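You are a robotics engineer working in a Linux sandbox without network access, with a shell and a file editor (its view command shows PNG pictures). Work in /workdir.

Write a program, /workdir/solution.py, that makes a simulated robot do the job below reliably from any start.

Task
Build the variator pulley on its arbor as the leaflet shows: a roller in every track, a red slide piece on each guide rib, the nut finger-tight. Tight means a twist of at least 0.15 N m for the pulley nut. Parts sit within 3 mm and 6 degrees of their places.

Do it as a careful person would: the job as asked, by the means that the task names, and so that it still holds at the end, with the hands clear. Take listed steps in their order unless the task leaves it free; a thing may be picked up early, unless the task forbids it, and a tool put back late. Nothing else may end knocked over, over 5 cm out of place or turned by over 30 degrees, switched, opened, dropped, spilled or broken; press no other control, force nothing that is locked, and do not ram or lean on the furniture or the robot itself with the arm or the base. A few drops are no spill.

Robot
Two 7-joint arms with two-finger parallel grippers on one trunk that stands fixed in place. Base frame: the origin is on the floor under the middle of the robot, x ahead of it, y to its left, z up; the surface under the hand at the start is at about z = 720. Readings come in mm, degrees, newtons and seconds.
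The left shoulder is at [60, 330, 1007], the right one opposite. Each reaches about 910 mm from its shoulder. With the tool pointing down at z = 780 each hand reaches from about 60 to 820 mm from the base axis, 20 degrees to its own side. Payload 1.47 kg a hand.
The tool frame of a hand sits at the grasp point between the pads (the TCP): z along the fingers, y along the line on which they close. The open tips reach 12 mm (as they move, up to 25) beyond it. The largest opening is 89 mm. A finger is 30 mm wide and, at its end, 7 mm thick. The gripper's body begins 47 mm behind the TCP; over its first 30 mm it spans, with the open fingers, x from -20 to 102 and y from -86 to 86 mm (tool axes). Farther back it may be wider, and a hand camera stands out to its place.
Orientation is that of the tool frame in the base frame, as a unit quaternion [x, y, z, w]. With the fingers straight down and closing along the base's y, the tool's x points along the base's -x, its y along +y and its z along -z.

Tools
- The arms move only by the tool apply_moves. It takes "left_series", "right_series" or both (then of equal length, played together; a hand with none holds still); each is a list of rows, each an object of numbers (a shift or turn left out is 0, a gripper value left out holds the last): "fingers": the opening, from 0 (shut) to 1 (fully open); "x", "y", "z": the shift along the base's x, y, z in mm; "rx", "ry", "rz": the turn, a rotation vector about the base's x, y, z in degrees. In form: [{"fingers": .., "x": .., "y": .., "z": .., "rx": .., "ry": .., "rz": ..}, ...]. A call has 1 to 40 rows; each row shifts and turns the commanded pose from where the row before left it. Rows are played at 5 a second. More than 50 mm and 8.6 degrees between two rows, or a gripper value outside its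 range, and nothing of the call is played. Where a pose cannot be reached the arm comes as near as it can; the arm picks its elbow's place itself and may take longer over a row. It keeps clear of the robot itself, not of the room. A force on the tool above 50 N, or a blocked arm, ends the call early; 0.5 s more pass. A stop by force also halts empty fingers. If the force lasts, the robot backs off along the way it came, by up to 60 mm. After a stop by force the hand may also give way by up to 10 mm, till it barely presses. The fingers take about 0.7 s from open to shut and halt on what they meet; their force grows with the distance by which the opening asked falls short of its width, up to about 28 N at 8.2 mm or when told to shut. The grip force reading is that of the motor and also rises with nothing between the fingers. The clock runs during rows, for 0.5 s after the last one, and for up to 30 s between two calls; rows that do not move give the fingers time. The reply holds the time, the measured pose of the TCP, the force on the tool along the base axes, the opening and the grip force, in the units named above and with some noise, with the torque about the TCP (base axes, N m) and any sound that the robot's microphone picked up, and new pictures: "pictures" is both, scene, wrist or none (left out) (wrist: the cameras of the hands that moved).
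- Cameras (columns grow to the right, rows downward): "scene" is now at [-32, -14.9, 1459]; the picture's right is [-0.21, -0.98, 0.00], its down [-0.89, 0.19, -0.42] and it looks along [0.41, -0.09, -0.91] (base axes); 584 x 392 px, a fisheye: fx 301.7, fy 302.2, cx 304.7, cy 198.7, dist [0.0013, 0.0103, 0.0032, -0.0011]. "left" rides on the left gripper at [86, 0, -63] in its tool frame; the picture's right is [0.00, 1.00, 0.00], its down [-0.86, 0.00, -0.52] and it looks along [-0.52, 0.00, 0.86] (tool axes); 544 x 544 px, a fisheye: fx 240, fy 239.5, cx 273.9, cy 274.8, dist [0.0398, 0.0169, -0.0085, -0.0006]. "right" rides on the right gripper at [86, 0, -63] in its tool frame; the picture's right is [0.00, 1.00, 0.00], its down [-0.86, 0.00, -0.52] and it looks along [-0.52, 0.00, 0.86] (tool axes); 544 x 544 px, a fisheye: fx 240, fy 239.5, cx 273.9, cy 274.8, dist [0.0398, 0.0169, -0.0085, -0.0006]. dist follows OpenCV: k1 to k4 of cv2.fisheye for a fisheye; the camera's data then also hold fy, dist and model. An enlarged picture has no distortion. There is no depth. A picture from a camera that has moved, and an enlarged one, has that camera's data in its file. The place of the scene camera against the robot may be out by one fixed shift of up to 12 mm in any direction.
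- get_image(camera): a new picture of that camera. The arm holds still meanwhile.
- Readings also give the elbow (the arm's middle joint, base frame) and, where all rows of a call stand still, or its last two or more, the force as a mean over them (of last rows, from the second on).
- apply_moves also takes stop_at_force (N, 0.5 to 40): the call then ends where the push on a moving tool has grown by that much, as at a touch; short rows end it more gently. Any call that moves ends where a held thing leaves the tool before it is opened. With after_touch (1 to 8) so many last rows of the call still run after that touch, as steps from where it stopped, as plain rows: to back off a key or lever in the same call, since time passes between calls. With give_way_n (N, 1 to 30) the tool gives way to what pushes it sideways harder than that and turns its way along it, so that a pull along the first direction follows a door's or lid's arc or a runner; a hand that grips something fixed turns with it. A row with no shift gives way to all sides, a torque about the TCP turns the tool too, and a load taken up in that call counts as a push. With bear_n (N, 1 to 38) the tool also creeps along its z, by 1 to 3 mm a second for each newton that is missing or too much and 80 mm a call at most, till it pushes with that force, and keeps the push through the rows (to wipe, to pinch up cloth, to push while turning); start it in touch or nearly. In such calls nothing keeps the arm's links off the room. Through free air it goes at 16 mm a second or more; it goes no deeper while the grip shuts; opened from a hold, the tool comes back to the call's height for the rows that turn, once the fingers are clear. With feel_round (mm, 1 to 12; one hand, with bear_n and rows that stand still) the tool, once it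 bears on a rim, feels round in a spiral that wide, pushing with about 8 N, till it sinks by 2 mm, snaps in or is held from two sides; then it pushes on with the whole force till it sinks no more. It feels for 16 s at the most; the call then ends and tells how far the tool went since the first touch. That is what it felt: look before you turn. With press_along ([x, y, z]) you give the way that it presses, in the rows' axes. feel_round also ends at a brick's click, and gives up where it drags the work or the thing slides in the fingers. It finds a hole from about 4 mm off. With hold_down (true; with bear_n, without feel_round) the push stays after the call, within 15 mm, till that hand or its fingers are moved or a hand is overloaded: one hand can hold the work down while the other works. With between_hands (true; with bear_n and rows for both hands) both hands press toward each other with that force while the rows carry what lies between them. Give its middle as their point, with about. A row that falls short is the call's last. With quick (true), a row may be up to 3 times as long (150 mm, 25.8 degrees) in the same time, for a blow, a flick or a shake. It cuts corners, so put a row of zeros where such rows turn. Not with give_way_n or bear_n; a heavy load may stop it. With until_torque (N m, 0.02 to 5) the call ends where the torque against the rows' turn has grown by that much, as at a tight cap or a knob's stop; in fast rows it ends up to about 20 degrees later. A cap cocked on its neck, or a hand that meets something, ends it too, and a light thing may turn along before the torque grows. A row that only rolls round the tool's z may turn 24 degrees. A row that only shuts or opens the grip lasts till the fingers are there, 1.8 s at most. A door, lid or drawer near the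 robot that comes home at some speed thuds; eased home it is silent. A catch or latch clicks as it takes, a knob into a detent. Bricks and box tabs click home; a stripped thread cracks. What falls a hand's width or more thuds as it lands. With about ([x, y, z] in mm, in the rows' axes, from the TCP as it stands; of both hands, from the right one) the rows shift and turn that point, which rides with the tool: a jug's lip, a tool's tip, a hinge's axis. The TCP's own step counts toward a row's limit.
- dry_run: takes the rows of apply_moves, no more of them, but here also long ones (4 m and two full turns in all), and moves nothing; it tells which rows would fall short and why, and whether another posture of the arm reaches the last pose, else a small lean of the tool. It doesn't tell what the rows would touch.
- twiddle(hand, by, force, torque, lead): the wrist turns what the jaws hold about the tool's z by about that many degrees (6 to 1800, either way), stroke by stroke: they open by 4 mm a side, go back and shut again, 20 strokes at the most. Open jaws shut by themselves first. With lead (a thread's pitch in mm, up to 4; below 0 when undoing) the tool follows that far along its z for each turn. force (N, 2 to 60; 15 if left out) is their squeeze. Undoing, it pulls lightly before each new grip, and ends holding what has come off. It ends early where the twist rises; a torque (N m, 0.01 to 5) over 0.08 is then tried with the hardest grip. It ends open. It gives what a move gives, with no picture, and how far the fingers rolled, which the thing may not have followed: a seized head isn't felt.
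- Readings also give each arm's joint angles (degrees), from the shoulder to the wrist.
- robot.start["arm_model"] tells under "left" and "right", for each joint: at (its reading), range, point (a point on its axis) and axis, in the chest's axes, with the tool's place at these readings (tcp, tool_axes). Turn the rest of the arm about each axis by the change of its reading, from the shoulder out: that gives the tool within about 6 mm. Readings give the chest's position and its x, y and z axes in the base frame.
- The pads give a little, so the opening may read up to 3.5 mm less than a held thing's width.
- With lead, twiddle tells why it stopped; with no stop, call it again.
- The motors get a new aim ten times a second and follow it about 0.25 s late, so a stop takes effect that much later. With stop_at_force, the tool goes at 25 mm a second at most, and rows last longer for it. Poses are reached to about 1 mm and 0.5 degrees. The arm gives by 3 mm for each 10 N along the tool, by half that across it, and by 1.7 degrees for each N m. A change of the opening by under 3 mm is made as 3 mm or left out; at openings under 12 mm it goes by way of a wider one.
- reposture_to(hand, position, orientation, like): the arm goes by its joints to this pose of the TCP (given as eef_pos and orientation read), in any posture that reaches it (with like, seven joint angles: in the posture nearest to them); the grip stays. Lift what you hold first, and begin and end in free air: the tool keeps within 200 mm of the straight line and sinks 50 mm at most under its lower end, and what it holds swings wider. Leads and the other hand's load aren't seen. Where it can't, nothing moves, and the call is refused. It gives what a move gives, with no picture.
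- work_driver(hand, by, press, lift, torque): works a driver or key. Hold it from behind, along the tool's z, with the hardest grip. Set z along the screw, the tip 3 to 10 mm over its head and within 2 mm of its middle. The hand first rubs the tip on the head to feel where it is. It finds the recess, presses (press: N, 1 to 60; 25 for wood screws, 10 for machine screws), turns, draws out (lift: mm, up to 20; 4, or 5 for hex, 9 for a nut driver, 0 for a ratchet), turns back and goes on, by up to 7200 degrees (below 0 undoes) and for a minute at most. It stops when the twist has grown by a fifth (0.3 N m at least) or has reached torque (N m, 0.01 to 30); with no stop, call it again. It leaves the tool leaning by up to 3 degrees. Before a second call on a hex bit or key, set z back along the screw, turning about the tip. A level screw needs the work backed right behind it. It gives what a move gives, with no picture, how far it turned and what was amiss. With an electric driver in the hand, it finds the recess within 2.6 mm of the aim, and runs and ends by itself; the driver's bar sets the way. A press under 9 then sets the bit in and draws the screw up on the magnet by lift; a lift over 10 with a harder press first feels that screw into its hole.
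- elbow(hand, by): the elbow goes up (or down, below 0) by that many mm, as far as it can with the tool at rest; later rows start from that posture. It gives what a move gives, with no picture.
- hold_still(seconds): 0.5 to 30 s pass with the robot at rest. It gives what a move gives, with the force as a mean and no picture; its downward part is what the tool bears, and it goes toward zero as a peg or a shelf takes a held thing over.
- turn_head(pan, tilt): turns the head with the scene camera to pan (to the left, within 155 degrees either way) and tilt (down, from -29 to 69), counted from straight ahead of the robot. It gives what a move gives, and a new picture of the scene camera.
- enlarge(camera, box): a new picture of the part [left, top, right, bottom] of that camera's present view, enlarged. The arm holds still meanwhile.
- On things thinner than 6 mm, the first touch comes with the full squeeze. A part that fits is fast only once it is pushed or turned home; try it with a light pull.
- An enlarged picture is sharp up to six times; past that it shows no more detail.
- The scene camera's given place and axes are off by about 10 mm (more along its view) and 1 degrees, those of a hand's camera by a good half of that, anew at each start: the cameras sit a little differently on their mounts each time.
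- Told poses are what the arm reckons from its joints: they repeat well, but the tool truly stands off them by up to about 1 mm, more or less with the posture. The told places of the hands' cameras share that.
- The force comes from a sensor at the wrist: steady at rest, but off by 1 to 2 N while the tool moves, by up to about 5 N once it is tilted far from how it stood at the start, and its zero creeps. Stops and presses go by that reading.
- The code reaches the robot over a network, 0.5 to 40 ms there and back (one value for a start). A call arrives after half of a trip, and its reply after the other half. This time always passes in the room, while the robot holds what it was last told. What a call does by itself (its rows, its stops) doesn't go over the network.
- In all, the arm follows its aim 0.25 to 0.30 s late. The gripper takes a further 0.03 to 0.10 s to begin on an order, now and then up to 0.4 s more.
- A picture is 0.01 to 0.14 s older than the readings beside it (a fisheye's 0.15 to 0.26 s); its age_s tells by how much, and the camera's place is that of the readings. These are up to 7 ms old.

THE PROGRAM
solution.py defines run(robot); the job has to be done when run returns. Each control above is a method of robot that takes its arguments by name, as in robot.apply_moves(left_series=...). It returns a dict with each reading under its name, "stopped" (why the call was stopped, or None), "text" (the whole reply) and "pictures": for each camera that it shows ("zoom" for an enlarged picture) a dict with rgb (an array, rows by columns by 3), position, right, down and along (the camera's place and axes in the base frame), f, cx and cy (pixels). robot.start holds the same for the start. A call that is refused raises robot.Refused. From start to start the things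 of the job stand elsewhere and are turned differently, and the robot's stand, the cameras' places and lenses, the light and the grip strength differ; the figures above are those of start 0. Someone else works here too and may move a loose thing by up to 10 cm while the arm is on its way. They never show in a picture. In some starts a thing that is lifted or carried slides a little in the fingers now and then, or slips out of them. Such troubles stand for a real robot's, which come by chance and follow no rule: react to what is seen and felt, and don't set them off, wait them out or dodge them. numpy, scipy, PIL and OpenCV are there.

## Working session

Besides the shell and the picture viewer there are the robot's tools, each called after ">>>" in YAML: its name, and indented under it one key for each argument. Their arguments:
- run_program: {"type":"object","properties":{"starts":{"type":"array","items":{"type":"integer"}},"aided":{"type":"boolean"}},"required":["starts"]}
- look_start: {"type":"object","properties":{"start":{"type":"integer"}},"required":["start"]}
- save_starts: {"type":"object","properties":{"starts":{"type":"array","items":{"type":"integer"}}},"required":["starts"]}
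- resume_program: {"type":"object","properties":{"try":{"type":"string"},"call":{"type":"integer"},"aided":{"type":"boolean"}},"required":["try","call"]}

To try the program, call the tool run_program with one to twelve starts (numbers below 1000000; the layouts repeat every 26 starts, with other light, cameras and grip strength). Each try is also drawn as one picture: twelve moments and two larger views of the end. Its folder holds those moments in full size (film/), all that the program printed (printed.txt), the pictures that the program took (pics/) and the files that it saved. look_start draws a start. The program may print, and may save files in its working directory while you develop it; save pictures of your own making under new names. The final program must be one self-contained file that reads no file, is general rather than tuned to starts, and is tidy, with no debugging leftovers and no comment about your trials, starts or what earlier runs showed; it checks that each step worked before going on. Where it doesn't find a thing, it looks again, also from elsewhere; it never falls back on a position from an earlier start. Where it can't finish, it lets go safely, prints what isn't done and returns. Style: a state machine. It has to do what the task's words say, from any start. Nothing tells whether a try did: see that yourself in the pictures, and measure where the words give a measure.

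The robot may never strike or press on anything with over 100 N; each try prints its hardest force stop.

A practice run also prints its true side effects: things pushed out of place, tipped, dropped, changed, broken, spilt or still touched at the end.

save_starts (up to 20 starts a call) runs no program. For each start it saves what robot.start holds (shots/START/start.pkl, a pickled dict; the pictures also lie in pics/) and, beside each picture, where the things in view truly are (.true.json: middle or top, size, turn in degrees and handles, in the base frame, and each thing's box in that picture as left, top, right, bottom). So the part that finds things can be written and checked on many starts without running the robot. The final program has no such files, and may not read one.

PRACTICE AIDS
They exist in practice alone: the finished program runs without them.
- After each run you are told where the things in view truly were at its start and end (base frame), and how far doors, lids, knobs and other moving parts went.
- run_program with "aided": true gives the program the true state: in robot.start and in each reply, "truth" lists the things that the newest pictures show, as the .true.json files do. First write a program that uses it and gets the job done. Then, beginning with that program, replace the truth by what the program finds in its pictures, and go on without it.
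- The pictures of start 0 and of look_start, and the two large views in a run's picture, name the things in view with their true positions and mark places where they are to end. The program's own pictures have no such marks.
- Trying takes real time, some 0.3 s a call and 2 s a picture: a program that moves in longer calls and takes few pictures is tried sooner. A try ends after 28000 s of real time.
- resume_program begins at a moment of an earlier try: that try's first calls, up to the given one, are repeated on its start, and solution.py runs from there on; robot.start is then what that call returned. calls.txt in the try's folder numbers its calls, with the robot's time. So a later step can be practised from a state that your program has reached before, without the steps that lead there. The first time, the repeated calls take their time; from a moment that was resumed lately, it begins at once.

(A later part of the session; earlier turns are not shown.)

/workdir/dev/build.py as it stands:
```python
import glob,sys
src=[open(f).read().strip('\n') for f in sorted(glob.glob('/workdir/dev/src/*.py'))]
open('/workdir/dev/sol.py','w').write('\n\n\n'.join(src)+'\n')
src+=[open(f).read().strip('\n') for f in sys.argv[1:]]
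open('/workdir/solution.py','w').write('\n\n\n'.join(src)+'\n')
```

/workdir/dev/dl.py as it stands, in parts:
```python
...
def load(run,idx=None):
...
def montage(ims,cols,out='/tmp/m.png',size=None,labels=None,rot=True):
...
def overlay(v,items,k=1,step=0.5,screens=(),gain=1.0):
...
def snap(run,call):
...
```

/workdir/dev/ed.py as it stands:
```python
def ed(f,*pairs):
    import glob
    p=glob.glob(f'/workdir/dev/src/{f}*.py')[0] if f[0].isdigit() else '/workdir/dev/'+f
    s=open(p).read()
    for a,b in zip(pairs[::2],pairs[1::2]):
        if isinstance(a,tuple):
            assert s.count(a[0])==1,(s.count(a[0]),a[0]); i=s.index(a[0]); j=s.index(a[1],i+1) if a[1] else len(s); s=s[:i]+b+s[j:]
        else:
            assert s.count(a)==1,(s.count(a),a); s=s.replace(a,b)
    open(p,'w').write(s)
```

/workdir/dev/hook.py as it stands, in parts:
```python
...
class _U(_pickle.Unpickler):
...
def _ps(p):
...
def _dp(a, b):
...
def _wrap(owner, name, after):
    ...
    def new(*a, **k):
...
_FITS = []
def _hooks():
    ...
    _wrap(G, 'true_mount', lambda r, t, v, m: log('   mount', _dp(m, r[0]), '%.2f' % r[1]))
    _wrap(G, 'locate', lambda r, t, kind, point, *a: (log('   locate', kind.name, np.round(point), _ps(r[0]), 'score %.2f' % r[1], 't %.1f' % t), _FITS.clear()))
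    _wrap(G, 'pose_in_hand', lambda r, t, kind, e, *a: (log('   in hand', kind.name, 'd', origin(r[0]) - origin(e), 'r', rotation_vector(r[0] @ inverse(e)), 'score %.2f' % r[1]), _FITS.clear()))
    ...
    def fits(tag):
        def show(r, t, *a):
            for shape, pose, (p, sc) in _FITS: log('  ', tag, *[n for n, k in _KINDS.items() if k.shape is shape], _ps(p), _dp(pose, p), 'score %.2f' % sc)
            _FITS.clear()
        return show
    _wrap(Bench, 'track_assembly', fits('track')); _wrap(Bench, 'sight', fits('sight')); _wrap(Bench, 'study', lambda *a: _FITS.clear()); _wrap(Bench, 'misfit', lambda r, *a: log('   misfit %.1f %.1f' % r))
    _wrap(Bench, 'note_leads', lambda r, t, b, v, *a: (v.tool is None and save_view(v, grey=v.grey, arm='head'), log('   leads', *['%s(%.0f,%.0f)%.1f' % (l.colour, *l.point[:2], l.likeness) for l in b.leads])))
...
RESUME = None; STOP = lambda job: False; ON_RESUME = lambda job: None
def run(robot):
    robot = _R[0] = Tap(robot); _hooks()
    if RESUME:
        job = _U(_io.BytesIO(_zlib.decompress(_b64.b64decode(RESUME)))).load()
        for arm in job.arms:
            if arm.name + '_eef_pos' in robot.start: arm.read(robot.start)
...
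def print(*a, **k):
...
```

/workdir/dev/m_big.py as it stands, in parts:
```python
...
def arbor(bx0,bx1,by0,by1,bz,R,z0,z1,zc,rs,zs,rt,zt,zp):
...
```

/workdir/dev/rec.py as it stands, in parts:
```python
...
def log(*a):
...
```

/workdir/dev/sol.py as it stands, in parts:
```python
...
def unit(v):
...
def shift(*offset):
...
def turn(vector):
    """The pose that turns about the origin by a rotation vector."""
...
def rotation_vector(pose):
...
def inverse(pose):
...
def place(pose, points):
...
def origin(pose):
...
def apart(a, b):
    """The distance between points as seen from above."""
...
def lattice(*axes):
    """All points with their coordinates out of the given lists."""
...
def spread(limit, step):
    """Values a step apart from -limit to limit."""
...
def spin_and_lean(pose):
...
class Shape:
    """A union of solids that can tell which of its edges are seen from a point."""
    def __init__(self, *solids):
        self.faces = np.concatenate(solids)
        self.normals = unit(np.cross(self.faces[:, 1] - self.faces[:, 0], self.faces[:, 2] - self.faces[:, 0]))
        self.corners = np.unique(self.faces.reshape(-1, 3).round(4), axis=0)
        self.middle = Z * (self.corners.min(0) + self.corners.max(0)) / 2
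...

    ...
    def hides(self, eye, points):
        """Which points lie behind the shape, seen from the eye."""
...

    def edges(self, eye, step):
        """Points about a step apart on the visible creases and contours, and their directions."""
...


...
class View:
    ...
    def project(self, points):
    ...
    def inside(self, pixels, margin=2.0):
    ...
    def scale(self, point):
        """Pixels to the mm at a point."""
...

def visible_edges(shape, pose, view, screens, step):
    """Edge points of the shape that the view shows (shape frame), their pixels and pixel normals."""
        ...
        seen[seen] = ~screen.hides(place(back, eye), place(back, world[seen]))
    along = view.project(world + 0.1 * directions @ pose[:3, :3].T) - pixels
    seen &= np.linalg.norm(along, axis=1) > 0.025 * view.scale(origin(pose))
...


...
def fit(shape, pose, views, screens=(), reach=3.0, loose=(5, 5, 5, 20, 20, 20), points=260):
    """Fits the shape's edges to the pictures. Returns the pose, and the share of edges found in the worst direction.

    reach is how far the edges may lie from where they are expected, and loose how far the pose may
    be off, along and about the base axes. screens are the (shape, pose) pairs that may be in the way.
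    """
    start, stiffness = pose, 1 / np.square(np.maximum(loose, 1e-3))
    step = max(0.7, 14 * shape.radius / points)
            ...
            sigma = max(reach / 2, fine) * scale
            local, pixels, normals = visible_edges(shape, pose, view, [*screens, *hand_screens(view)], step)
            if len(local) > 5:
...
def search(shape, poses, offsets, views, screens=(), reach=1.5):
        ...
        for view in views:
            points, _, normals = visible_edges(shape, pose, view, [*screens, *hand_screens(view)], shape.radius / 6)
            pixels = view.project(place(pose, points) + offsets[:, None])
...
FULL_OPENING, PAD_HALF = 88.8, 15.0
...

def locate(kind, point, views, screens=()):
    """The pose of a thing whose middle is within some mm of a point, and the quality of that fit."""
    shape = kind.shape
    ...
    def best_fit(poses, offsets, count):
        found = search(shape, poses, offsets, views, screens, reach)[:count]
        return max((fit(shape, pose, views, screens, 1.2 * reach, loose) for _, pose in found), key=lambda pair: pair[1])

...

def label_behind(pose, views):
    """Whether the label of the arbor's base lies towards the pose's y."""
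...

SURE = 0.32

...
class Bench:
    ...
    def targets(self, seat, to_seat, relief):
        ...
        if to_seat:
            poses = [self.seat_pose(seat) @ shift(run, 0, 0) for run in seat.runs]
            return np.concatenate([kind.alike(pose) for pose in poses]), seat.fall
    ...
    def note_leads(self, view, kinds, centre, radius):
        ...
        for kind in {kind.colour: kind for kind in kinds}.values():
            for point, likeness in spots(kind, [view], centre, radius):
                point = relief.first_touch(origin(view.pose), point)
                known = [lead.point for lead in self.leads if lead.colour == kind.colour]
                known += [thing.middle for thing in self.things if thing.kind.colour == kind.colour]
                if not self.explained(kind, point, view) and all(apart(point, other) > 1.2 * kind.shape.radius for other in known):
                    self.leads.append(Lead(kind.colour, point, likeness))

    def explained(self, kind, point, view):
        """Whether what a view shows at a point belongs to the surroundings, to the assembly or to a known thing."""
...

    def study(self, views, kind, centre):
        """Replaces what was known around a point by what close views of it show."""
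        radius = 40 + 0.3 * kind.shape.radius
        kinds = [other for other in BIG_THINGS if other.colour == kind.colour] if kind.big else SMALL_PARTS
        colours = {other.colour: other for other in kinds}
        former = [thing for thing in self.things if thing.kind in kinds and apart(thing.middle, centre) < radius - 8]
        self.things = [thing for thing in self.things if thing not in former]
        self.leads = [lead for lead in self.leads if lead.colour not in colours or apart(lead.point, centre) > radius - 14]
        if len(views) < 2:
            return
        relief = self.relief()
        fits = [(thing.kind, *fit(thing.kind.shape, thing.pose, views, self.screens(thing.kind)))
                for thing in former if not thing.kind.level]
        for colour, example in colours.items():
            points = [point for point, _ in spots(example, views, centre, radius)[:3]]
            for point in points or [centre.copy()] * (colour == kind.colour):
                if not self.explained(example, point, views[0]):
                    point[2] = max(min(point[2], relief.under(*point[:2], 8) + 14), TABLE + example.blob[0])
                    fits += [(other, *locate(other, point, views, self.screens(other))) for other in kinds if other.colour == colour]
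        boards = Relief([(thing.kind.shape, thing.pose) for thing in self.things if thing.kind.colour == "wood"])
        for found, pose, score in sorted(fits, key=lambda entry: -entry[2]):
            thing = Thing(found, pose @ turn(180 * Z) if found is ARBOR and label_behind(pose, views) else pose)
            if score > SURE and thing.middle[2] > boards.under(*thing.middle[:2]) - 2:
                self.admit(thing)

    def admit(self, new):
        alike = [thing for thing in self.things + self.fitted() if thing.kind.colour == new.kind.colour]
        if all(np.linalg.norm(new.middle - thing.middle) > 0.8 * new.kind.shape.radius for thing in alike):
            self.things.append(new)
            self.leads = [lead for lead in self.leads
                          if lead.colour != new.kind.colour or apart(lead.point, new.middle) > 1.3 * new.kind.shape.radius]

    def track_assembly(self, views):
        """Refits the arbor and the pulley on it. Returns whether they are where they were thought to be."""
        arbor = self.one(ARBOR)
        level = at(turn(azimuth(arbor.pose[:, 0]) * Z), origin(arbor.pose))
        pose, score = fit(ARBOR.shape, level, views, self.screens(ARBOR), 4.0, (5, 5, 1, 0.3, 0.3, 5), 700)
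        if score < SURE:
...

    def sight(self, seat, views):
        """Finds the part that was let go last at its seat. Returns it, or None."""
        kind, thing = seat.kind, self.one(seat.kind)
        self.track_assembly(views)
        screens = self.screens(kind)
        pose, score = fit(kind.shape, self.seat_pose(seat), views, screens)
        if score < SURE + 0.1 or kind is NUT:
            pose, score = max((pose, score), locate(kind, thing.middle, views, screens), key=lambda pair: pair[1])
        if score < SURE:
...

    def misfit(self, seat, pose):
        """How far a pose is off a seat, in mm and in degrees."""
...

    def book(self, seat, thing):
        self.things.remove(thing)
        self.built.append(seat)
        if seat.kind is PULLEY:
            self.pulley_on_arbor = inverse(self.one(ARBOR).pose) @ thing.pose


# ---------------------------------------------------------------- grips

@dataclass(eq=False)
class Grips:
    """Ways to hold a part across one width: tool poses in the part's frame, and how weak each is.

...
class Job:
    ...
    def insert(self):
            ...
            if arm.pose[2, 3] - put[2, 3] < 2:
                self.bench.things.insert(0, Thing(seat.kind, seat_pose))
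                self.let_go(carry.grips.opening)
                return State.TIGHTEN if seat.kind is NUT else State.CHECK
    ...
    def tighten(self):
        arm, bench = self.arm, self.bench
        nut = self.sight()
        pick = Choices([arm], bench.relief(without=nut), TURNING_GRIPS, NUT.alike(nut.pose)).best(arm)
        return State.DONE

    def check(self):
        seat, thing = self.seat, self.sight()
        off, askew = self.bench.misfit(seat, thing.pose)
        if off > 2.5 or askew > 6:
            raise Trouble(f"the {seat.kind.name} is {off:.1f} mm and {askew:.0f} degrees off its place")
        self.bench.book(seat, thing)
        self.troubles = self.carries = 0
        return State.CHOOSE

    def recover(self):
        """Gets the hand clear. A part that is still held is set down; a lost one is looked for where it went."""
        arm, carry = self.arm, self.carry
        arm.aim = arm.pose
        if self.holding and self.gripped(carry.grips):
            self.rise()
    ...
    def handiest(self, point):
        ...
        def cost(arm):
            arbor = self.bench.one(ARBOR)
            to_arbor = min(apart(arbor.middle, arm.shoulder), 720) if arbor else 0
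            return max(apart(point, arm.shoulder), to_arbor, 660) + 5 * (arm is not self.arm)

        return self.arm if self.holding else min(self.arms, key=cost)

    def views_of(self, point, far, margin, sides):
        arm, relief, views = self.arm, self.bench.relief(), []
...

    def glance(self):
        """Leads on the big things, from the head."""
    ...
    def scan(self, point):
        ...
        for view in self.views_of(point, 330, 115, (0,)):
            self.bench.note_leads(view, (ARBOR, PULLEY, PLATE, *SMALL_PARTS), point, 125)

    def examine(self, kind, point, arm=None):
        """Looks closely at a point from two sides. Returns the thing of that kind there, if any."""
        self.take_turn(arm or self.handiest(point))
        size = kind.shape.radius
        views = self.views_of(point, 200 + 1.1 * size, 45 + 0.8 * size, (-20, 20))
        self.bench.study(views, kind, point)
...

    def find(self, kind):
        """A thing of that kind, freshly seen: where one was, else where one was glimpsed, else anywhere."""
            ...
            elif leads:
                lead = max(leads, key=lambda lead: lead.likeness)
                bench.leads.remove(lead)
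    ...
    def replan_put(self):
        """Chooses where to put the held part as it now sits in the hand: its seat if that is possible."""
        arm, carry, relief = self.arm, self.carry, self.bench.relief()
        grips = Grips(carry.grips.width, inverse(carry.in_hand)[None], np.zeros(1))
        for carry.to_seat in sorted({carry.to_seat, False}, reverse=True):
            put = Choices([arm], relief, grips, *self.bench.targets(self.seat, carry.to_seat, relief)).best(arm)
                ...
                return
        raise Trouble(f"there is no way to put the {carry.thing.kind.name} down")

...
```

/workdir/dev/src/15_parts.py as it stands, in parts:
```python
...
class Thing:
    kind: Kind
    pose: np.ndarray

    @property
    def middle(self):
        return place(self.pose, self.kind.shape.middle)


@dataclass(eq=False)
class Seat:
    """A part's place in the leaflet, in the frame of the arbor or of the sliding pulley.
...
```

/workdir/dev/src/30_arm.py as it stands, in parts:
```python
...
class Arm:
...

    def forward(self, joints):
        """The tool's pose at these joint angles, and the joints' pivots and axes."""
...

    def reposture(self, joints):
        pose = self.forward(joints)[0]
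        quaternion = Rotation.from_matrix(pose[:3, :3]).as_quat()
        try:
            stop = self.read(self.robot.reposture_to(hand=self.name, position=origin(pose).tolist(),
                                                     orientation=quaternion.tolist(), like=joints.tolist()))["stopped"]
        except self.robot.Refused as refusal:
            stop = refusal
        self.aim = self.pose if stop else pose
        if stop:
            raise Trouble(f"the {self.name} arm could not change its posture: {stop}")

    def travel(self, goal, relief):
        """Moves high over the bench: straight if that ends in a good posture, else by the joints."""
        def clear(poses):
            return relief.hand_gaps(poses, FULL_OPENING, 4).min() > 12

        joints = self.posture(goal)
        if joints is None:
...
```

```bash
cd /workdir; dev/py <<'E'
V=load('020_start24',[3,4]); print(V[0].arm)
mount=inverse(V[0].tool)@V[0].told
m,s=true_mount(V,mount); print(origin(inverse(mount)@m),s, origin(m), rotation_vector(inverse(mount)@m))
fingers = Shape(*[place(pose, faces) for pose in finger_poses(V[0].opening) for faces in FINGER_SOLIDS])
for d in [(0,0,-2),(0,0,2),(2,0,0),(-2,0,0),(1.5,0,-2),(-1.5,0,2)]:
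    for v in V: v.pose=shift(d)@m
    p,s=fit(fingers,np.eye(4),V,reach=1.0,loose=(5,5,5,2,2,2),points=1500); mm=inverse(p)@shift(d)@m; print(d,origin(mm),rotation_vector(inverse(mount)@mm),'%.2f'%s)
for v in V: v.pose=m
montage([overlay(v,[(fingers,np.eye(4))],k=1.25,step=1,gain=1.6) for v in V],2)
E
```

```text
right
[  1.34   0.73 -14.15] 0.48461230168587804 [ 93.05   1.26 -75.06] [ 0.3  -0.48  0.7 ]
(0, 0, -2) [ 93.05   1.47 -77.44] [ 0.28 -0.56  0.74] 0.27
(0, 0, 2) [ 93.35   0.91 -72.38] [-0.   -0.29  0.74] 0.27
(2, 0, 0) [ 94.54   1.59 -74.69] [ 0.08 -0.82 -0.17] 0.27
(-2, 0, 0) [ 93.01   1.32 -75.11] [ 0.33 -0.51  0.71] 0.48
(1.5, 0, -2) [ 92.93   1.46 -77.63] [ 0.38 -0.54  0.77] 0.29
(-1.5, 0, 2) [ 93.54   1.29 -73.4 ] [-0.18 -0.59  0.54] 0.27
```

View /tmp/m.png

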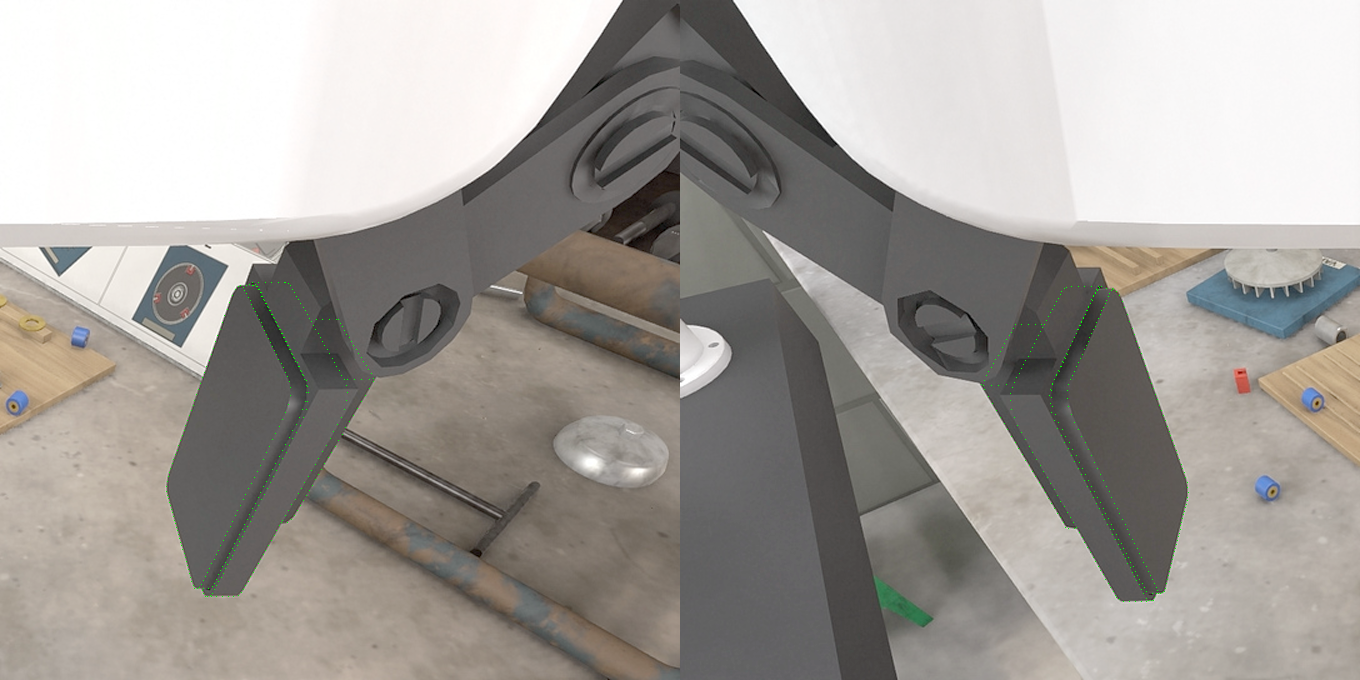

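```bash
cd /workdir; dev/py <<'E'
V=load('020_start24',[1,2]); print(V[0].arm)
mount=inverse(V[0].tool)@V[0].told
f0=[v.f for v in V]
A=load('020_start24',[10,11,138,140,141]); fa=[v.f for v in A]
for k in (0.98,0.99,1,1.01,1.02):
    for v,f in zip(V+A,f0+fa): v.f=f*k
    m,s=true_mount(V,mount); o=''
    for v in A: v.pose=v.tool@m
    for G in (A[:2],A[2:3],A[3:]):
        p,sc=fit(ARBOR.shape,shift(615.5,210.7,718.5)@turn(115.3*Z),G,[],4.0,(5,5,5,.3,.3,5),700); o+=' %s %.2f'%(origin(p),sc)
    print(k,origin(m),'%.3f'%s,o)
v=load('020_start24',[139])[0]
fingers = Shape(*[place(pose, faces) for pose in finger_poses(v.opening) for faces in FINGER_SOLIDS])
t=v.tool; v.pose=inverse(t)@v.pose; v.tool=None
p,s=fit(fingers,np.eye(4),[v],reach=2.0,loose=(5,5,5,.1,.1,.1),points=1500); print(origin(p),s)
print(t, origin(t))
E
dev/mv 020_start24 458 460 J
```

```text
left
0.98 [ 82.17  -4.12 -60.38] 0.424  [614.18 212.08 721.37] 0.47 [617.11 211.38 721.16] 0.75 [616.87 211.2  721.21] 0.61
0.99 [ 82.6   -4.15 -60.98] 0.468  [614.73 211.22 719.66] 0.48 [616.4  211.05 719.82] 0.75 [616.23 210.89 719.99] 0.64
1 [ 83.06  -4.17 -61.55] 0.489  [615.32 210.23 717.96] 0.49 [615.56 210.67 718.49] 0.76 [615.47 210.51 718.74] 0.66
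1.01 [ 83.5   -4.17 -62.14] 0.483  [615.86 209.28 716.26] 0.48 [614.76 210.32 717.15] 0.76 [614.75 210.16 717.48] 0.65
1.02 [ 83.92  -4.16 -62.77] 0.450  [616.26 208.42 714.57] 0.48 [614.05 210.07 715.81] 0.75 [614.2  209.95 716.32] 0.60
[-2.66  0.11  2.92] 0.38392603275558307
[[ -0.42  -0.9   -0.13 613.46]
 [ -0.86   0.44  -0.27 207.21]
 [  0.3   -0.    -0.95 879.85]
 [  0.     0.     0.     1.  ]] [613.46 207.21 879.85]
458 723.9 reposture_to left  -> [613.2,207.0,879.5] [-0.2,0.5,-0.3] [-0.08,0.0,0.02] 25.9 28.3 [4.0,27.8,2.9,94.3,16.7,65.0,-117.6]
459 725.0 hold_still left {seconds=0.5} -> [613.2,207.1,879.6] [-0.1,0.5,0.0] [-0.07,0.01,0.02] 25.9 27.7 [4.0,27.8,2.9,94.3,16.8,65.0,-117.5]
```

```bash
cd /workdir/dev
python3 - <<'E'
from ed import ed
ed('10','''        self.normals = unit(np.cross(self.faces[:, 1] - self.faces[:, 0], self.faces[:, 2] - self.faces[:, 0]))
''','''        areas = np.cross(self.faces[:, 1] - self.faces[:, 0], self.faces[:, 2] - self.faces[:, 0])
        self.normals, self.areas = unit(areas), np.linalg.norm(areas, axis=1)
''','''    def edges(self, eye, step):''','''    def specks(self, eye, count=200):
        """Points strewn evenly over what the eye sees of the shape."""
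        chance = np.random.default_rng(0)
        shares = self.areas * np.maximum(((eye - self.faces[:, 0]) * self.normals).sum(1), 0)
        faces = chance.choice(self.faces, count, p=shares / shares.sum())
        points = (chance.dirichlet(np.ones(3), count)[..., None] * faces).sum(1)
        return points[~self.hides(eye, points)]

    def edges(self, eye, step):''')
ed('20',('def visible_edges','    along = view.project'),'''def in_sight(points, view, screens):
    """Which points a view shows. screens are the (shape, pose) pairs that may be in the way."""
    seen = view.inside(view.project(points), 3)
    for screen, pose in [*screens, *hand_screens(view)]:
        back = inverse(pose)
        seen[seen] = ~screen.hides(place(back, origin(view.pose)), place(back, points[seen]))
    return seen


def visible_edges(shape, pose, view, screens, step):
    """Edge points of the shape that the view shows (shape frame), their pixels and pixel normals."""
    points, directions = shape.edges(place(inverse(pose), origin(view.pose)), step)
    world = place(pose, points)
    pixels, seen = view.project(world), in_sight(world, view, screens)
''','visible_edges(shape, pose, view, [*screens, *hand_screens(view)], step)','visible_edges(shape, pose, view, screens, step)',
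'visible_edges(shape, pose, view, [*screens, *hand_screens(view)], shape.radius / 6)','visible_edges(shape, pose, view, screens, shape.radius / 6)',
' screens are the (shape, pose) pairs that may be in the way.\n    """\n    start','\n    """\n    start')
ed('27','def locate(kind','''def colour_share(kind, pose, views, screens):
    """How much of what would be seen of a thing shows its colour."""
    hits = [0.5] * 10
    for view in views:
        points = place(pose, kind.shape.specks(place(inverse(pose), origin(view.pose))))
        column, row = view.project(points[in_sight(points, view, screens)]).round().astype(int).T
        hits.extend(colour_masks(view)[kind.colour][row, column])
    return float(np.mean(hits))


def match(kind, pose, views, screens, *limits):
    """Fits a thing to the views from a pose. Returns it with a score for both its edges and its colour."""
    pose, score = fit(kind.shape, pose, views, screens, *limits)
    if kind is not PULLEY:
        score *= min(0.3 + 1.6 * colour_share(kind, pose, views, screens), 1 if kind.colour == "steel" else 1.5)
    return Thing(kind, pose, score)


def best_of(things):
    return max(things, key=lambda thing: thing.score)


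def locate(kind''','"""The pose of a thing whose middle is within some mm of a point, and the quality of that fit."""','"""The best match for a thing whose middle is within some mm of a point."""',
('        return max((fit(shape, pose, views, screens, 1.2','def label_behind'),'''        return best_of(match(kind, pose, views, screens, 1.2 * reach, loose) for _, pose in found)

    thing = best_fit([shift(point) @ rest @ shift(-shape.middle) for rest in kind.rests], wide, 3)
    if kind.twists:
        return best_of([thing, best_fit([thing.pose @ twist for twist in kind.twists], lattice(*[spread(1, 1)] * 3), 4)])
    return thing


''')
ed('15','''    kind: Kind
    pose: np.ndarray

    @property''','''    kind: Kind
    pose: np.ndarray
    score: float = 0.0

    @property''')
ed('35','SURE = 0.32','LIKELY, SURE, CERTAIN = 0.22, 0.3, 0.42',
'''            for point, likeness in spots(kind, [view], centre, radius):
                point = relief.first_touch(origin(view.pose), point)
''','''            for spot, likeness in spots(kind, [view], centre, radius):
                point = spot if kind.level else relief.first_touch(origin(view.pose), spot)
''','if not self.explained(kind, point, view) and all(','if not self.explained(kind, spot, view) and all(',
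('    def study','    def track_assembly'),'''    def study(self, views, kind, centre):
        """Replaces what was known around a point by what close views of it show. Returns the best score for the kind."""
        radius = 40 + 0.3 * kind.shape.radius
        kinds = [other for other in BIG_THINGS if other.colour == kind.colour] if kind.big else SMALL_PARTS
        colours = {other.colour: other for other in kinds}
        former = [thing for thing in self.things if thing.kind in kinds and apart(thing.middle, centre) < radius - 8]
        self.things = [thing for thing in self.things if thing not in former]
        self.leads = [lead for lead in self.leads if lead.colour not in colours or apart(lead.point, centre) > radius - 14]
        if len(views) < 2:
            return 0.0
        relief = self.relief()
        found = [match(thing.kind, thing.pose, views, self.screens(thing.kind)) for thing in former if not thing.kind.level]
        for colour, example in colours.items():
            points = [point for point, _ in spots(example, views, centre, radius)[:3]]
            for point in points or [centre.copy()] * (colour == kind.colour):
                if not self.explained(example, point, views[0]):
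                    point[2] = max(min(point[2], relief.under(*point[:2], 8) + 14), TABLE + example.blob[0])
                    found += [locate(other, point, views, self.screens(other)) for other in kinds if other.colour == colour]
        boards = Relief([(thing.kind.shape, thing.pose) for thing in self.things if thing.kind.colour == "wood"])
        for thing in sorted(found, key=lambda thing: -thing.score):
            if thing.kind is ARBOR and label_behind(thing.pose, views):
                thing.pose = thing.pose @ turn(180 * Z)
            if thing.score > SURE and thing.middle[2] > boards.under(*thing.middle[:2]) - 5:
                self.admit(thing)
        return max((thing.score for thing in found if thing.kind.colour == kind.colour and thing.near(centre)), default=0.0)

    def admit(self, new):
        """Takes a thing as known unless another one is in its place."""
        for thing in self.things + self.fitted():
            room = 0.8 * new.kind.shape.radius if thing.kind.colour == new.kind.colour else 6 * (not thing.kind.big)
            if np.linalg.norm(new.middle - thing.middle) < room:
                return
        self.things.append(new)
        self.leads = [lead for lead in self.leads
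                      if lead.colour != new.kind.colour or apart(lead.point, new.middle) > 1.3 * new.kind.shape.radius]

''',('    def sight','    def misfit'),'''    def sight(self, seat, views):
        """The best match for a part at or near its seat."""
        kind, screens = seat.kind, self.screens(seat.kind)
        expected = Thing(kind, self.seat_pose(seat))
        thing = match(kind, expected.pose, views, screens)
        return thing if thing.score > CERTAIN else best_of([thing, locate(kind, expected.middle, views, screens)])

''',('    def book',None),'''    def book(self, seat, thing):
        self.built.append(seat)
        if seat.kind is PULLEY:
            self.pulley_on_arbor = inverse(self.one(ARBOR).pose) @ thing.pose

    def audit(self, views):
        """Strikes off the rollers and slide pieces that have left their seats since they were fitted."""
        for seat in [seat for seat in self.built if not seat.on_shaft]:
            if colour_share(seat.kind, self.seat_pose(seat), views, self.screens(seat.kind)) < 0.3:
                self.built.remove(seat)
                self.leads.append(Lead(seat.kind.colour, origin(self.seat_pose(seat)), np.inf))
''','''            poses = [self.seat_pose(seat) @ shift(run, 0, 0) for run in seat.runs]''','''            poses = [self.seat_pose(seat) @ shift(run, 0, 0) for run in seat.runs]''')
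ed('15','''        return place(self.pose, self.kind.shape.middle)
''','''        return place(self.pose, self.kind.shape.middle)

    def near(self, point):
        return apart(self.middle, point) < 12 + self.kind.shape.radius / 2.5
''')
ed('30',('    def reposture','    def travel'),'''    def reposture(self, joints):
        """Moves by the joints; a long way that is refused is gone in halves."""
        pose = self.forward(joints)[0]
        quaternion = Rotation.from_matrix(pose[:3, :3]).as_quat()
        try:
            stop = self.read(self.robot.reposture_to(hand=self.name, position=origin(pose).tolist(),
                                                     orientation=quaternion.tolist(), like=joints.tolist()))["stopped"]
        except self.robot.Refused as refusal:
            stop = refusal
            if halve:
                for between in np.linspace(self.joints, joints, 4)[1:]:
                    self.reposture(between, halve=False)
                return
        self.aim = self.pose if stop else pose
        if stop:
            raise Trouble(f"the {self.name} arm could not change its posture: {stop}")

'''.replace('(self, joints)','(self, joints, split=True)').replace('halve=','split=').replace('if halve','if split').replace('a long way that is refused is gone in halves','a way that is refused as a whole is gone in parts'))
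ed('50',('    def check(self)','    def recover'),'''    def check(self):
        bench, seat = self.bench, self.seat
        thing, views = self.sight()
        off, askew = bench.misfit(seat, thing.pose)
        if off > 2.5 or askew > 6:
            bench.things.insert(0, thing)
            raise Trouble(f"the {seat.kind.name} is {off:.1f} mm and {askew:.0f} degrees off its place")
        bench.book(seat, thing)
        if not seat.on_shaft:
            bench.audit(views)
        self.troubles = self.carries = 0
        return State.CHOOSE

''','''                self.bench.things.insert(0, Thing(seat.kind, seat_pose))
''','',
('    def views_of','    def glance'),'''    def views_of(self, point, far, margin, sides, twist=0):
        """Pictures of a point from angles to either side, with the hand turned by about the twist."""
        arm, relief, views = self.arm, self.bench.relief(), []
        ahead = -0.05 if self.holding and self.carry.thing.kind.big else 0.36
        spin = spin_and_lean(self.carry.put if self.holding else arm.pose)[0] + twist + 70 * self.troubles
        if not self.holding and arm.opening < FULL_OPENING - 5:
            arm.grip(FULL_OPENING)
        for pose in arm.vantages(point, far, ahead, sides, relief, spin):
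            arm.travel(pose, relief)
            arm.rest_for()
            views.append(arm.look([point], margin))
        return views

    def sight(self):
        """The part that was let go last as it lies at its seat, and the pictures that show it."""
        bench, seat, views = self.bench, self.seat, []
        for twist in (0, 90):
            views += self.views_of(place(bench.one(ARBOR).pose, (0, 0, 65)), 215, 70, (-20, 20), twist)
            if not bench.track_assembly(views):
                self.find(ARBOR)
                return self.sight()
            thing = bench.sight(seat, views)
            if thing.score > CERTAIN and np.less(bench.misfit(seat, thing.pose), (2, 5)).all():
                break
        if thing.score < SURE:
            bench.leads.append(Lead(seat.kind.colour, thing.middle, np.inf))
            raise Trouble(f"the {seat.kind.name} is not to be seen in its place")
        return thing, views

''','(ARBOR, PULLEY, PLATE, *SMALL_PARTS), point, 125','BIG_THINGS + SMALL_PARTS, point, 125',
('        size = kind.shape.radius\n','    def find'),'''        size, views = kind.shape.radius, []
        for twist in (0, 90):
            views += self.views_of(point, 200 + 1.1 * size, 45 + 0.8 * size, (-20, 20), twist)
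            if not LIKELY < self.bench.study(views, kind, point) < (SURE if kind.level else CERTAIN):
                break
        if views and kind.colour == "wood":
            self.bench.note_leads(views[0], (PULLEY, PLATE), point, 190)
        near = [thing for thing in self.bench.things if thing.kind is kind and thing.near(point)]
        return min(near, key=lambda thing: apart(thing.middle, point), default=None)

''','"""Looks closely at a point from two sides. Returns','"""Looks closely at a point from two sides, and from two more in doubt. Returns',
'''            to_arbor = min(apart(arbor.middle, arm.shoulder), 720) if arbor else 0
            return max(apart(point, arm.shoulder), to_arbor, 660) + 5 * (arm is not self.arm)
''','''            aloof = arbor is not None and apart(arbor.middle, arm.shoulder) > EASY_REACH + 25
            return max(apart(point, arm.shoulder), 770 * aloof, 680) + 5 * (arm is not self.arm)
''','lead = max(leads, key=lambda lead: lead.likeness)','lead = max(leads, key=bench.promise)',
('        for carry.to_seat in sorted','        raise Trouble(f"there is no way to put'),'''        places = [(to_seat, self.bench.targets(self.seat, to_seat, relief)) for to_seat in (True, False)[not carry.to_seat:]]
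        for carry.to_seat, targets in places + [(False, (carry.thing.kind.alike(carry.thing.pose), 20))]:
            put = Choices([arm], relief, grips, *targets).best(arm)
            if put is not None:
                carry.put = put
                return
''','in the hand: its seat if that is possible.','in the hand: its seat, a free spot or where it lay.',
'        nut = self.sight()\n','        nut = self.sight()[0]\n')
ed('35','    def explained','''    def promise(self, lead):
        """How worth following a lead is: the things of the job lie on or near the boards and the arbor."""
        away = min((apart(lead.point, thing.middle) for thing in self.things if thing.kind.level), default=0)
        return math.log(lead.likeness) - max(away - 130, 0) / 150

    def explained''')
E
sed -i "s/_ps(r\[0\]), 'score %.2f' % r\[1\], 't %.1f' % t), _FITS.clear/_ps(r.pose), 'score %.2f' % r.score, 't %.1f' % t), _FITS.clear/" hook.py
python3 - <<'E'
import sys; sys.path.insert(0,'/workdir/dev')
from ed import ed
ed('hook.py',"_wrap(Bench, 'sight', fits('sight'))","_wrap(Bench, 'sight', lambda r, t, b, s, *a: (_FITS.clear(), log('   sight', r.kind.name, _ps(r.pose), _dp(b.seat_pose(s), r.pose), 'score %.2f' % r.score)))",
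"            for shape, pose, (p, sc) in _FITS: log(","            for shape, pose, (p, sc) in _FITS[:2]: log(")
E
python3 build.py; cd ..; dev/py <<'E'
j=snap('021_start22',63); b=j.bench; V=load('021_start22',[13,14]); b.track_assembly(V); t=b.sight(j.seat,V); print(t.score,b.misfit(j.seat,t.pose),[round(colour_share(s.kind,b.seat_pose(s),V,b.screens(s.kind)),2) for s in SEATS])
j=snap('021_start22',24); b=j.bench; V=load('021_start22',[5,6]); b.track_assembly(V); t=b.sight(j.seat,V); print(t.score,b.misfit(j.seat,t.pose),[round(colour_share(s.kind,b.seat_pose(s),V,b.screens(s.kind)),2) for s in SEATS])
for r,i,k,p in (('020_start24',[170,171],SLEEVE,(620,96,729)),('020_start24',[170,171,172,173],SLEEVE,(620,96,729)),('020_start22',[26,27],NUT,(750,-7,739)),('020_start22',[26,27],WASHER,(750,-7,736)),('020_start11',[8,9],PULLEY_BOARD,None),('020_start0',[8,9],PULLEY_BOARD,None)):
    V=load(r,i); p=V[0].P[0] if p is None else np.array(p,float)
    if k.level: p=spots(k,V,p,80)[0][0]
    t=locate(k,p,V); print(r,k.name,t.middle,t.score,colour_share(k,t.pose,V,[]))
E
```

```text
0.43537089393970474 (1.497991727325412, 1.3012278533085448) [0.5, 0.77, 0.02, 0.79, 0.83, 0.03, 0.04, 0.05, 0.06, 0.02, 0.02, 0.02, 0.26, 0.02, 0.98]
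0.7408114230885725 (0.6010041142580276, 2.3821681041062264) [0.5, 0.83, 0.03, 0.79, 0.04, 0.03, 0.03, 0.04, 0.06, 0.02, 0.02, 0.02, 0.19, 0.01, 0.92]
020_start24 steel sleeve [620.55  95.58 728.16] 0.2827287321319916 0.975177304964539
020_start24 steel sleeve [620.58  95.72 728.32] 0.38193472721273347 0.9836363636363636
020_start22 nut [749.56  -7.72 730.78] 0.12166126536010546 0.017006802721088437
020_start22 washer [749.33  -7.48 736.42] 0.9711199720276067 0.9463414634146341
020_start11 pulley board [651.78 398.05 726.57] 0.3771445054771279 0.6925287356321839
020_start0 pulley board [751.51 137.77 727.28] 0.35069074504270914 0.7111111111111111
```

```bash
cd /workdir; cat >> dev/dl.py <<'E'
def crop(v,items,P,mm,size=340,**k):
    s=v.scale(P)*mm; kk=size/(2*s); im=overlay(v,items,k=kk,**k); c=((v.project(np.array(P))+.5)*kk).astype(int); im=np.pad(im,((size,size),(size,size),(0,0))); c+=size
    return im[c[1]-size//2:c[1]+size//2,c[0]-size//2:c[0]+size//2]
E
dev/py <<'E'
j=snap('021_start22',63); b=j.bench; V=load('021_start22',[13,14]); b.track_assembly(V); t=b.sight(j.seat,V)
I=[crop(v,[(ROLLER.shape,t.pose)],t.middle,16,screens=b.screens(ROLLER),step=.7) for v in V]
V=load('020_start24',[170,171]); t=locate(SLEEVE,np.array([620.,96,729]),V)
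I+=[crop(v,[(SLEEVE.shape,t.pose)],t.middle,22,step=.9) for v in V]
montage(I,4)
E
```

```text
(no output)
```

View /tmp/m.png

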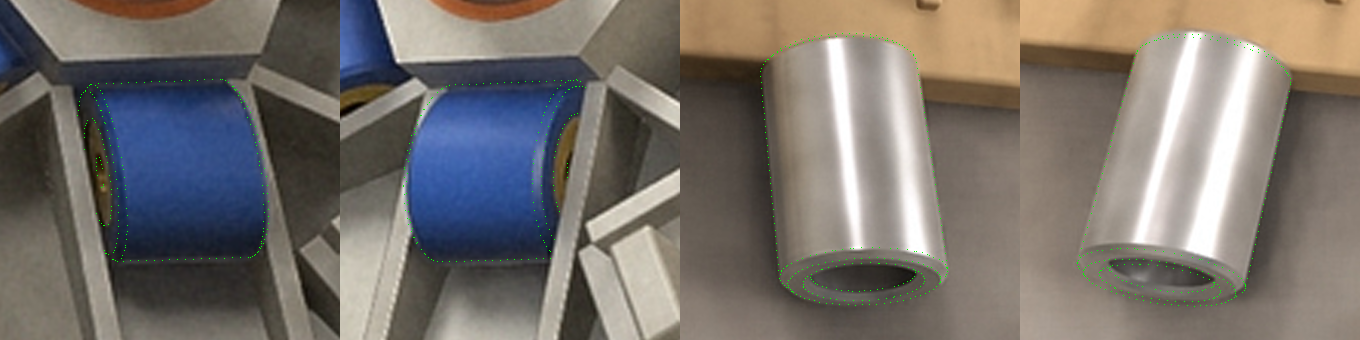

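```bash
cd /workdir; sed -n '169,172p' runs/021_start22/calls.txt | cut -c1-100; wc -l runs/021_start22/calls.txt
python3 - <<'E'
import sys; sys.path.insert(0,'/workdir/dev')
from ed import ed
ed('mk',"    f.write(extra+'\\n')","    if a: f.write('FIRST = %d\\n'%int(a[-1]))\n    f.write(extra+'\\n')")
ed('hook.py',"    if RESUME:\n","    if RESUME:\n        robot.n = FIRST\n")
E
dev/mk 021_start22 63 233 -e 'STOP=lambda j: j.troubles>1
def ON_RESUME(j): j.bench.things.pop(0)'
```

```text
169 266.5 s hold_still
170 266.5 s enlarge
171 267.7 s apply_moves
172 268.7 s hold_still
296 runs/021_start22/calls.txt
```

>>> resume_program:
  try: "021_start22"
  call: 233

```text
start 22: the program ran to its end; ended at 1111 s after 519 calls; force stops 0; side effects: va ramp is still touched; picture: runs/022_start22/film.png
truly, at the start (base frame, mm): pulley arbor middle [660.0, 133.0, 769.0], turned -79.0 degrees; pulley washer middle [749.0, -7.0, 737.0], turned -82.0 degrees; pulley washer middle [757.0, -62.0, 737.0], turned -82.0 degrees; steel sleeve middle [703.0, -55.0, 743.0], turned 49.0 degrees; sliding pulley middle [503.0, 301.0, 751.0], turned -29.0 degrees; roller weight middle [623.0, 5.0, 736.0], turned 97.0 degrees; roller weight middle [635.0, -107.0, 736.0], turned -72.0 degrees; roller weight middle [665.0, -95.0, 736.0], turned -149.0 degrees; roller weight middle [667.0, -19.0, 736.0], turned -140.0 degrees; roller weight middle [523.0, -114.0, 726.0], turned 32.0 degrees; roller weight middle [533.0, -58.0, 736.0], turned -173.0 degrees; slide piece middle [581.0, -188.0, 728.0], turned 3.0 degrees; slide piece middle [802.0, -153.0, 728.0], turned -18.0 degrees; slide piece middle [752.0, -120.0, 736.0], turned -148.0 degrees; ramp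 plate middle [645.0, 352.0, 741.0], turned -87.0 degrees; pulley nut middle [662.0, -179.0, 726.0], turned 151.0 degrees
truly, at the end (base frame, mm): pulley arbor middle [659.0, 135.0, 769.0], turned -79.0 degrees; pulley washer middle [749.0, -7.0, 737.0], turned -82.0 degrees; steel sleeve middle [659.0, 134.0, 778.0], turned 43.0 degrees; sliding pulley middle [659.0, 134.0, 778.0], turned -81.0 degrees; roller weight middle [663.0, 111.0, 779.0], turned -171.0 degrees; roller weight middle [637.0, 142.0, 779.0], turned -111.0 degrees; roller weight middle [656.0, 157.0, 779.0], turned 9.0 degrees; roller weight middle [677.0, 149.0, 779.0], turned 129.0 degrees; roller weight middle [681.0, 125.0, 779.0], turned -111.0 degrees; roller weight middle [641.0, 120.0, 779.0], turned -51.0 degrees; slide piece middle [700.0, 141.0, 789.0], turned 10.0 degrees; slide piece middle [634.0, 166.0, 789.0], turned 130.0 degrees; slide piece middle [645.0, 97.0, 789.0], turned -111.0 degrees; ramp plate middle [658.0, 134.0, 829.0], turned 32.0 degrees; pulley nut middle [662.0, -179.0, 726.0], turned 151.0 degrees; roller board middle [658.0, -76.0, 730.0], turned -82.0 degrees
aim: the right arm stopped: stopped in row 4 (right hand): the held thing left the tool; the commanded pose is now the measured one
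check: the ramp plate is 5.4 mm and 3 degrees off its place
insert: the ramp plate does not go in
built 12
```

```bash
cd /workdir; dev/lg 022_start22 233 640 | grep -E "^(plan|misfit|!!|in hand|== INSERT|== CHECK|sight)" | sed -E 's/ \[[0-9. -]*\] tilt [0-9.]* yaw [0-9.-]*//; s/ v[0-9]+//g' | cut -c1-170; echo; dev/lg 022_start22 641 760 | grep -v ^track| cut -c1-170
```

```text
== CHECK roller 4 call 233 clock 0
sight roller d[-0.22 1.31 0.30] r[-0.5 -0.7 11.3] score 0.45
misfit 1.4 0.9
misfit 1.4 0.9
plan left roller w 13 seat pick [629.9 -108.3 763.5] spin 18 lean 10@17 put [633.7 142.6 812.7] spin -19 lean 0@-109 part in tool [ 0. 0. 28.15]
in hand roller d [ 1.04 -0.03 0.33] r [ 0.7 31.04 0.42] score 0.60
== INSERT roller 5 call 258 clock 394.7
== CHECK roller 5 call 264 clock 402.4
sight roller d[-0.17 1.17 -0.38] r[-1.9 -0.5 -0.0] score 0.76
misfit 1.2 1.9
misfit 1.2 1.9
plan left roller w 13 seat pick [532.6 -57.0 764.0] spin -83 lean 0@-173 put [637.3 117.6 813.1] spin 40 lean 0@130 part in tool [ 0. 0. 28.15]
in hand roller d [ 0.97 -0.1 -0.73] r [ 0.06 0.24 -0.04] score 0.47
== INSERT roller 6 call 289 clock 434.0
== CHECK roller 6 call 295 clock 441.0
sight roller d[-0.20 1.10 0.37] r[-0.9 -0.4 -1.8] score 0.72
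misfit 1.2 1.0
misfit 1.2 1.0
plan left roller w 13 seat pick [623.0 4.9 764.1] spin 7 lean 0@97 put [662.3 108.4 813.1] spin 100 lean 0@-170 part in tool [ 0. 0. 28.15]
in hand roller d [0.25 0.02 0.07] r [-0.02 -1. 0.57] score 0.55
== INSERT roller 7 call 320 clock 472.9
== CHECK roller 7 call 326 clock 481.5
sight roller d[0.07 1.13 -0.19] r[1.8 -1.8 -2.3] score 0.71
misfit 1.2 2.6
misfit 1.2 2.6
plan left roller w 16 STAGE pick [509.7 -119.8 748.3] spin 22 lean 60@22 put [428.6 10.4 750.6] spin -120 lean 30@60 part in tool [-11.98 0. 23.79]
in hand roller d [ 1.04 0. -0.18] r [-0.02 0.1 0.09] score 0.48
in hand roller d [-0.2 -0.06 0.22] r [ 0.12 0.23 -0.29] score 0.60
plan left roller w 16 STAGE pick [509.7 -113.5 748.9] spin -6 lean 59@-6 put [428.6 10.4 750.6] spin -120 lean 30@60 part in tool [-11.98 -0. 23.79]
in hand roller d [ 0.12 -0.04 -0.55] r [ 0.03 0.86 -0.15] score 0.49
in hand roller d [-0.24 -0.1 0.95] r [0.87 5.88 0.5 ] score 0.58
plan left roller w 16 STAGE pick [508.9 -112.7 749.0] spin -10 lean 59@-10 put [428.6 10.4 750.6] spin -120 lean 30@60 part in tool [-11.98 -0. 23.79]
in hand roller d [ 0.48 0.03 -0.11] r [ 0.51 0.71 -0.24] score 0.49
in hand roller d [-0.18 -0.1 0.23] r [-0. 0.27 -0.09] score 0.61
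plan left roller w 16 STAGE pick [508.4 -114.4 748.4] spin -4 lean 59@-4 put [428.6 10.4 750.6] spin -120 lean 30@60 part in tool [-11.98 -0. 23.79]
in hand roller d [ 0.77 -0.06 -0.24] r [-0.05 0.48 0.2 ] score 0.49
plan left roller w 16 STAGE pick [422.1 22.2 750.4] spin 112 lean 30@-68 put [428.0 9.4 747.0] spin 60 lean 60@60 part in tool [ 1.93 0. 25.99]
in hand roller d [ 0.03 -0.05 0.25] r [-0.14 -0.62 0.08] score 0.63
plan left roller w 13 seat pick [436.1 31.0 756.4] spin -27 lean 0@63 put [682.4 125.7 813.1] spin -20 lean 0@-110 part in tool [ 3.5 0. 28.15]
in hand roller d [ 0.49 -0.02 0.28] r [ 0.71 -0.58 0.28] score 0.57
== INSERT roller 8 call 489 clock 703.9
== CHECK roller 8 call 495 clock 711.0
sight roller d[-0.25 1.22 0.31] r[3.7 -0.0 -0.9] score 0.59
misfit 1.3 3.7
misfit 1.3 3.7
plan left slide piece w 13 seat pick [584.5 -187.7 757.8] spin 3 lean 14@2 put [701.6 142.6 818.9] spin 10 lean 14@11 part in tool [-11.4 -0. 28.52]
in hand slide piece d [ 2.13 -0.03 -1.55] r [ 0.27 -1.15 0.29] score 0.47
== INSERT slide piece 9 call 520 clock 745.0
== CHECK slide piece 9 call 532 clock 762.7
sight slide piece d[-0.42 0.52 0.37] r[0.2 -1.2 0.1] score 0.66
misfit 0.8 1.2
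misfit 0.8 1.2
plan right slide piece w 13 STAGE pick [800.5 -152.9 753.4] spin -18 lean 21@-16 put [440.4 28.5 753.4] spin 120 lean 21@120 part in tool [-7.9 -0. 24.31]
in hand slide piece d [ 0.55 0.25 -0.86] r [-0.95 -0.89 0. ] score 0.53
plan left slide piece w 13 seat pick [439.7 29.7 755.6] spin -59 lean 1@-70 put [631.3 165.5 815.9] spin -50 lean 0@180 part in tool [ 0. 0. 27.55]
in hand slide piece d [ 0.39 -0.1 -0.36] r [ 0.37 -1.51 0.84] score 0.62
== INSERT slide piece 10 call 581 clock 841.8
== CHECK slide piece 10 call 587 clock 851.8
sight slide piece d[-0.11 0.35 0.12] r[-0.3 -0.9 0.8] score 0.83
misfit 0.4 1.3
misfit 0.4 1.3
plan right slide piece w 13 seat pick [745.9 -123.5 763.7] spin 31 lean 8@32 put [641.8 90.6 816.4] spin 70 lean 7@71 part in tool [ 3. 0. 28.1]
!! aim: the right arm stopped: stopped in row 4 (right hand): the held thing left the tool; the commanded pose is now the measured one
plan left slide piece w 13 seat pick [631.0 -78.9 763.3] spin 81 lean 0@46 put [642.8 93.3 816.0] spin -110 lean 0@115 part in tool [-3.5 0. 27.55]
in hand slide piece d [ 0.13 -0.05 -0.5 ] r [-0.01 -1.52 -0.14] score 0.50
== INSERT slide piece 11 call 638 clock 941.8


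== CHECK slide piece 11 call 644 clock 952.1 v71 v72
sight slide piece [644.1 97.5 788.8] tilt 1.1 yaw -111.1 d[-0.75 -0.25 0.42] r[-0.2 1.0 -0.7] score 0.62
misfit 0.9 1.2
misfit 0.9 1.2
== PLAN ramp plate 12 call 651 clock 960.0 v73 v74
locate ramp plate [641. 356. 739.] [644.8 352.6 735.5] tilt 0.5 yaw 2.6 score 0.88
plan left ramp plate w 36 seat pick [644.9 352.4 762.6] spin 3 lean 0@128 put [658.7 135.1 820.3] spin 10 lean 0@130 part in tool [ 0. -0. 27.04]
== PICK ramp plate 12 call 657 clock 966.7
== AIM ramp plate 12 call 663 clock 977.3 v75
in hand ramp plate d [ 0.01 -0.06 -0.47] r [-0.29 0.23 -0.18] score 0.46
put True [658.4 134.7 820.3] spin 10 lean 0@157
== INSERT ramp plate 12 call 669 clock 983.1
== CHECK ramp plate 12 call 679 clock 999.5 v77 v78
sight ramp plate [658.4 135.0 788.5] tilt 2.1 yaw -2.3 d[-0.14 0.07 -4.62] r[-0.0 2.1 2.2] score 0.53
misfit 4.6 3.1 v79 v80
sight ramp plate [658.8 134.9 787.9] tilt 0.1 yaw 15.8 d[0.13 0.09 -5.44] r[0.2 0.1 -2.9] score 0.65
misfit 5.4 2.9
misfit 5.4 2.9
!! check: the ramp plate is 5.4 mm and 3 degrees off its place
== RECOVER ramp plate 12 call 692 clock 1013.0
== PLAN ramp plate 12 call 693 clock 1015.3 v81 v82
plan left ramp plate w 36 seat pick [658.8 134.5 814.6] spin -72 lean 2@33 put [658.6 134.9 820.3] spin 49 lean 0@-69 part in tool [ 0. 0. 27.04]
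== PICK ramp plate 12 call 699 clock 1024.3
== AIM ramp plate 12 call 705 clock 1034.8 v83
in hand ramp plate d [ 0.14 -0.08 -0.62] r [-0. -0.07 1.48] score 0.44
put True [659.4 134.9 820.2] spin 41 lean 0@56
== INSERT ramp plate 12 call 711 clock 1043.5
!! insert: the ramp plate does not go in
== RECOVER ramp plate 12 call 752 clock 1110.7
!! built 12
```

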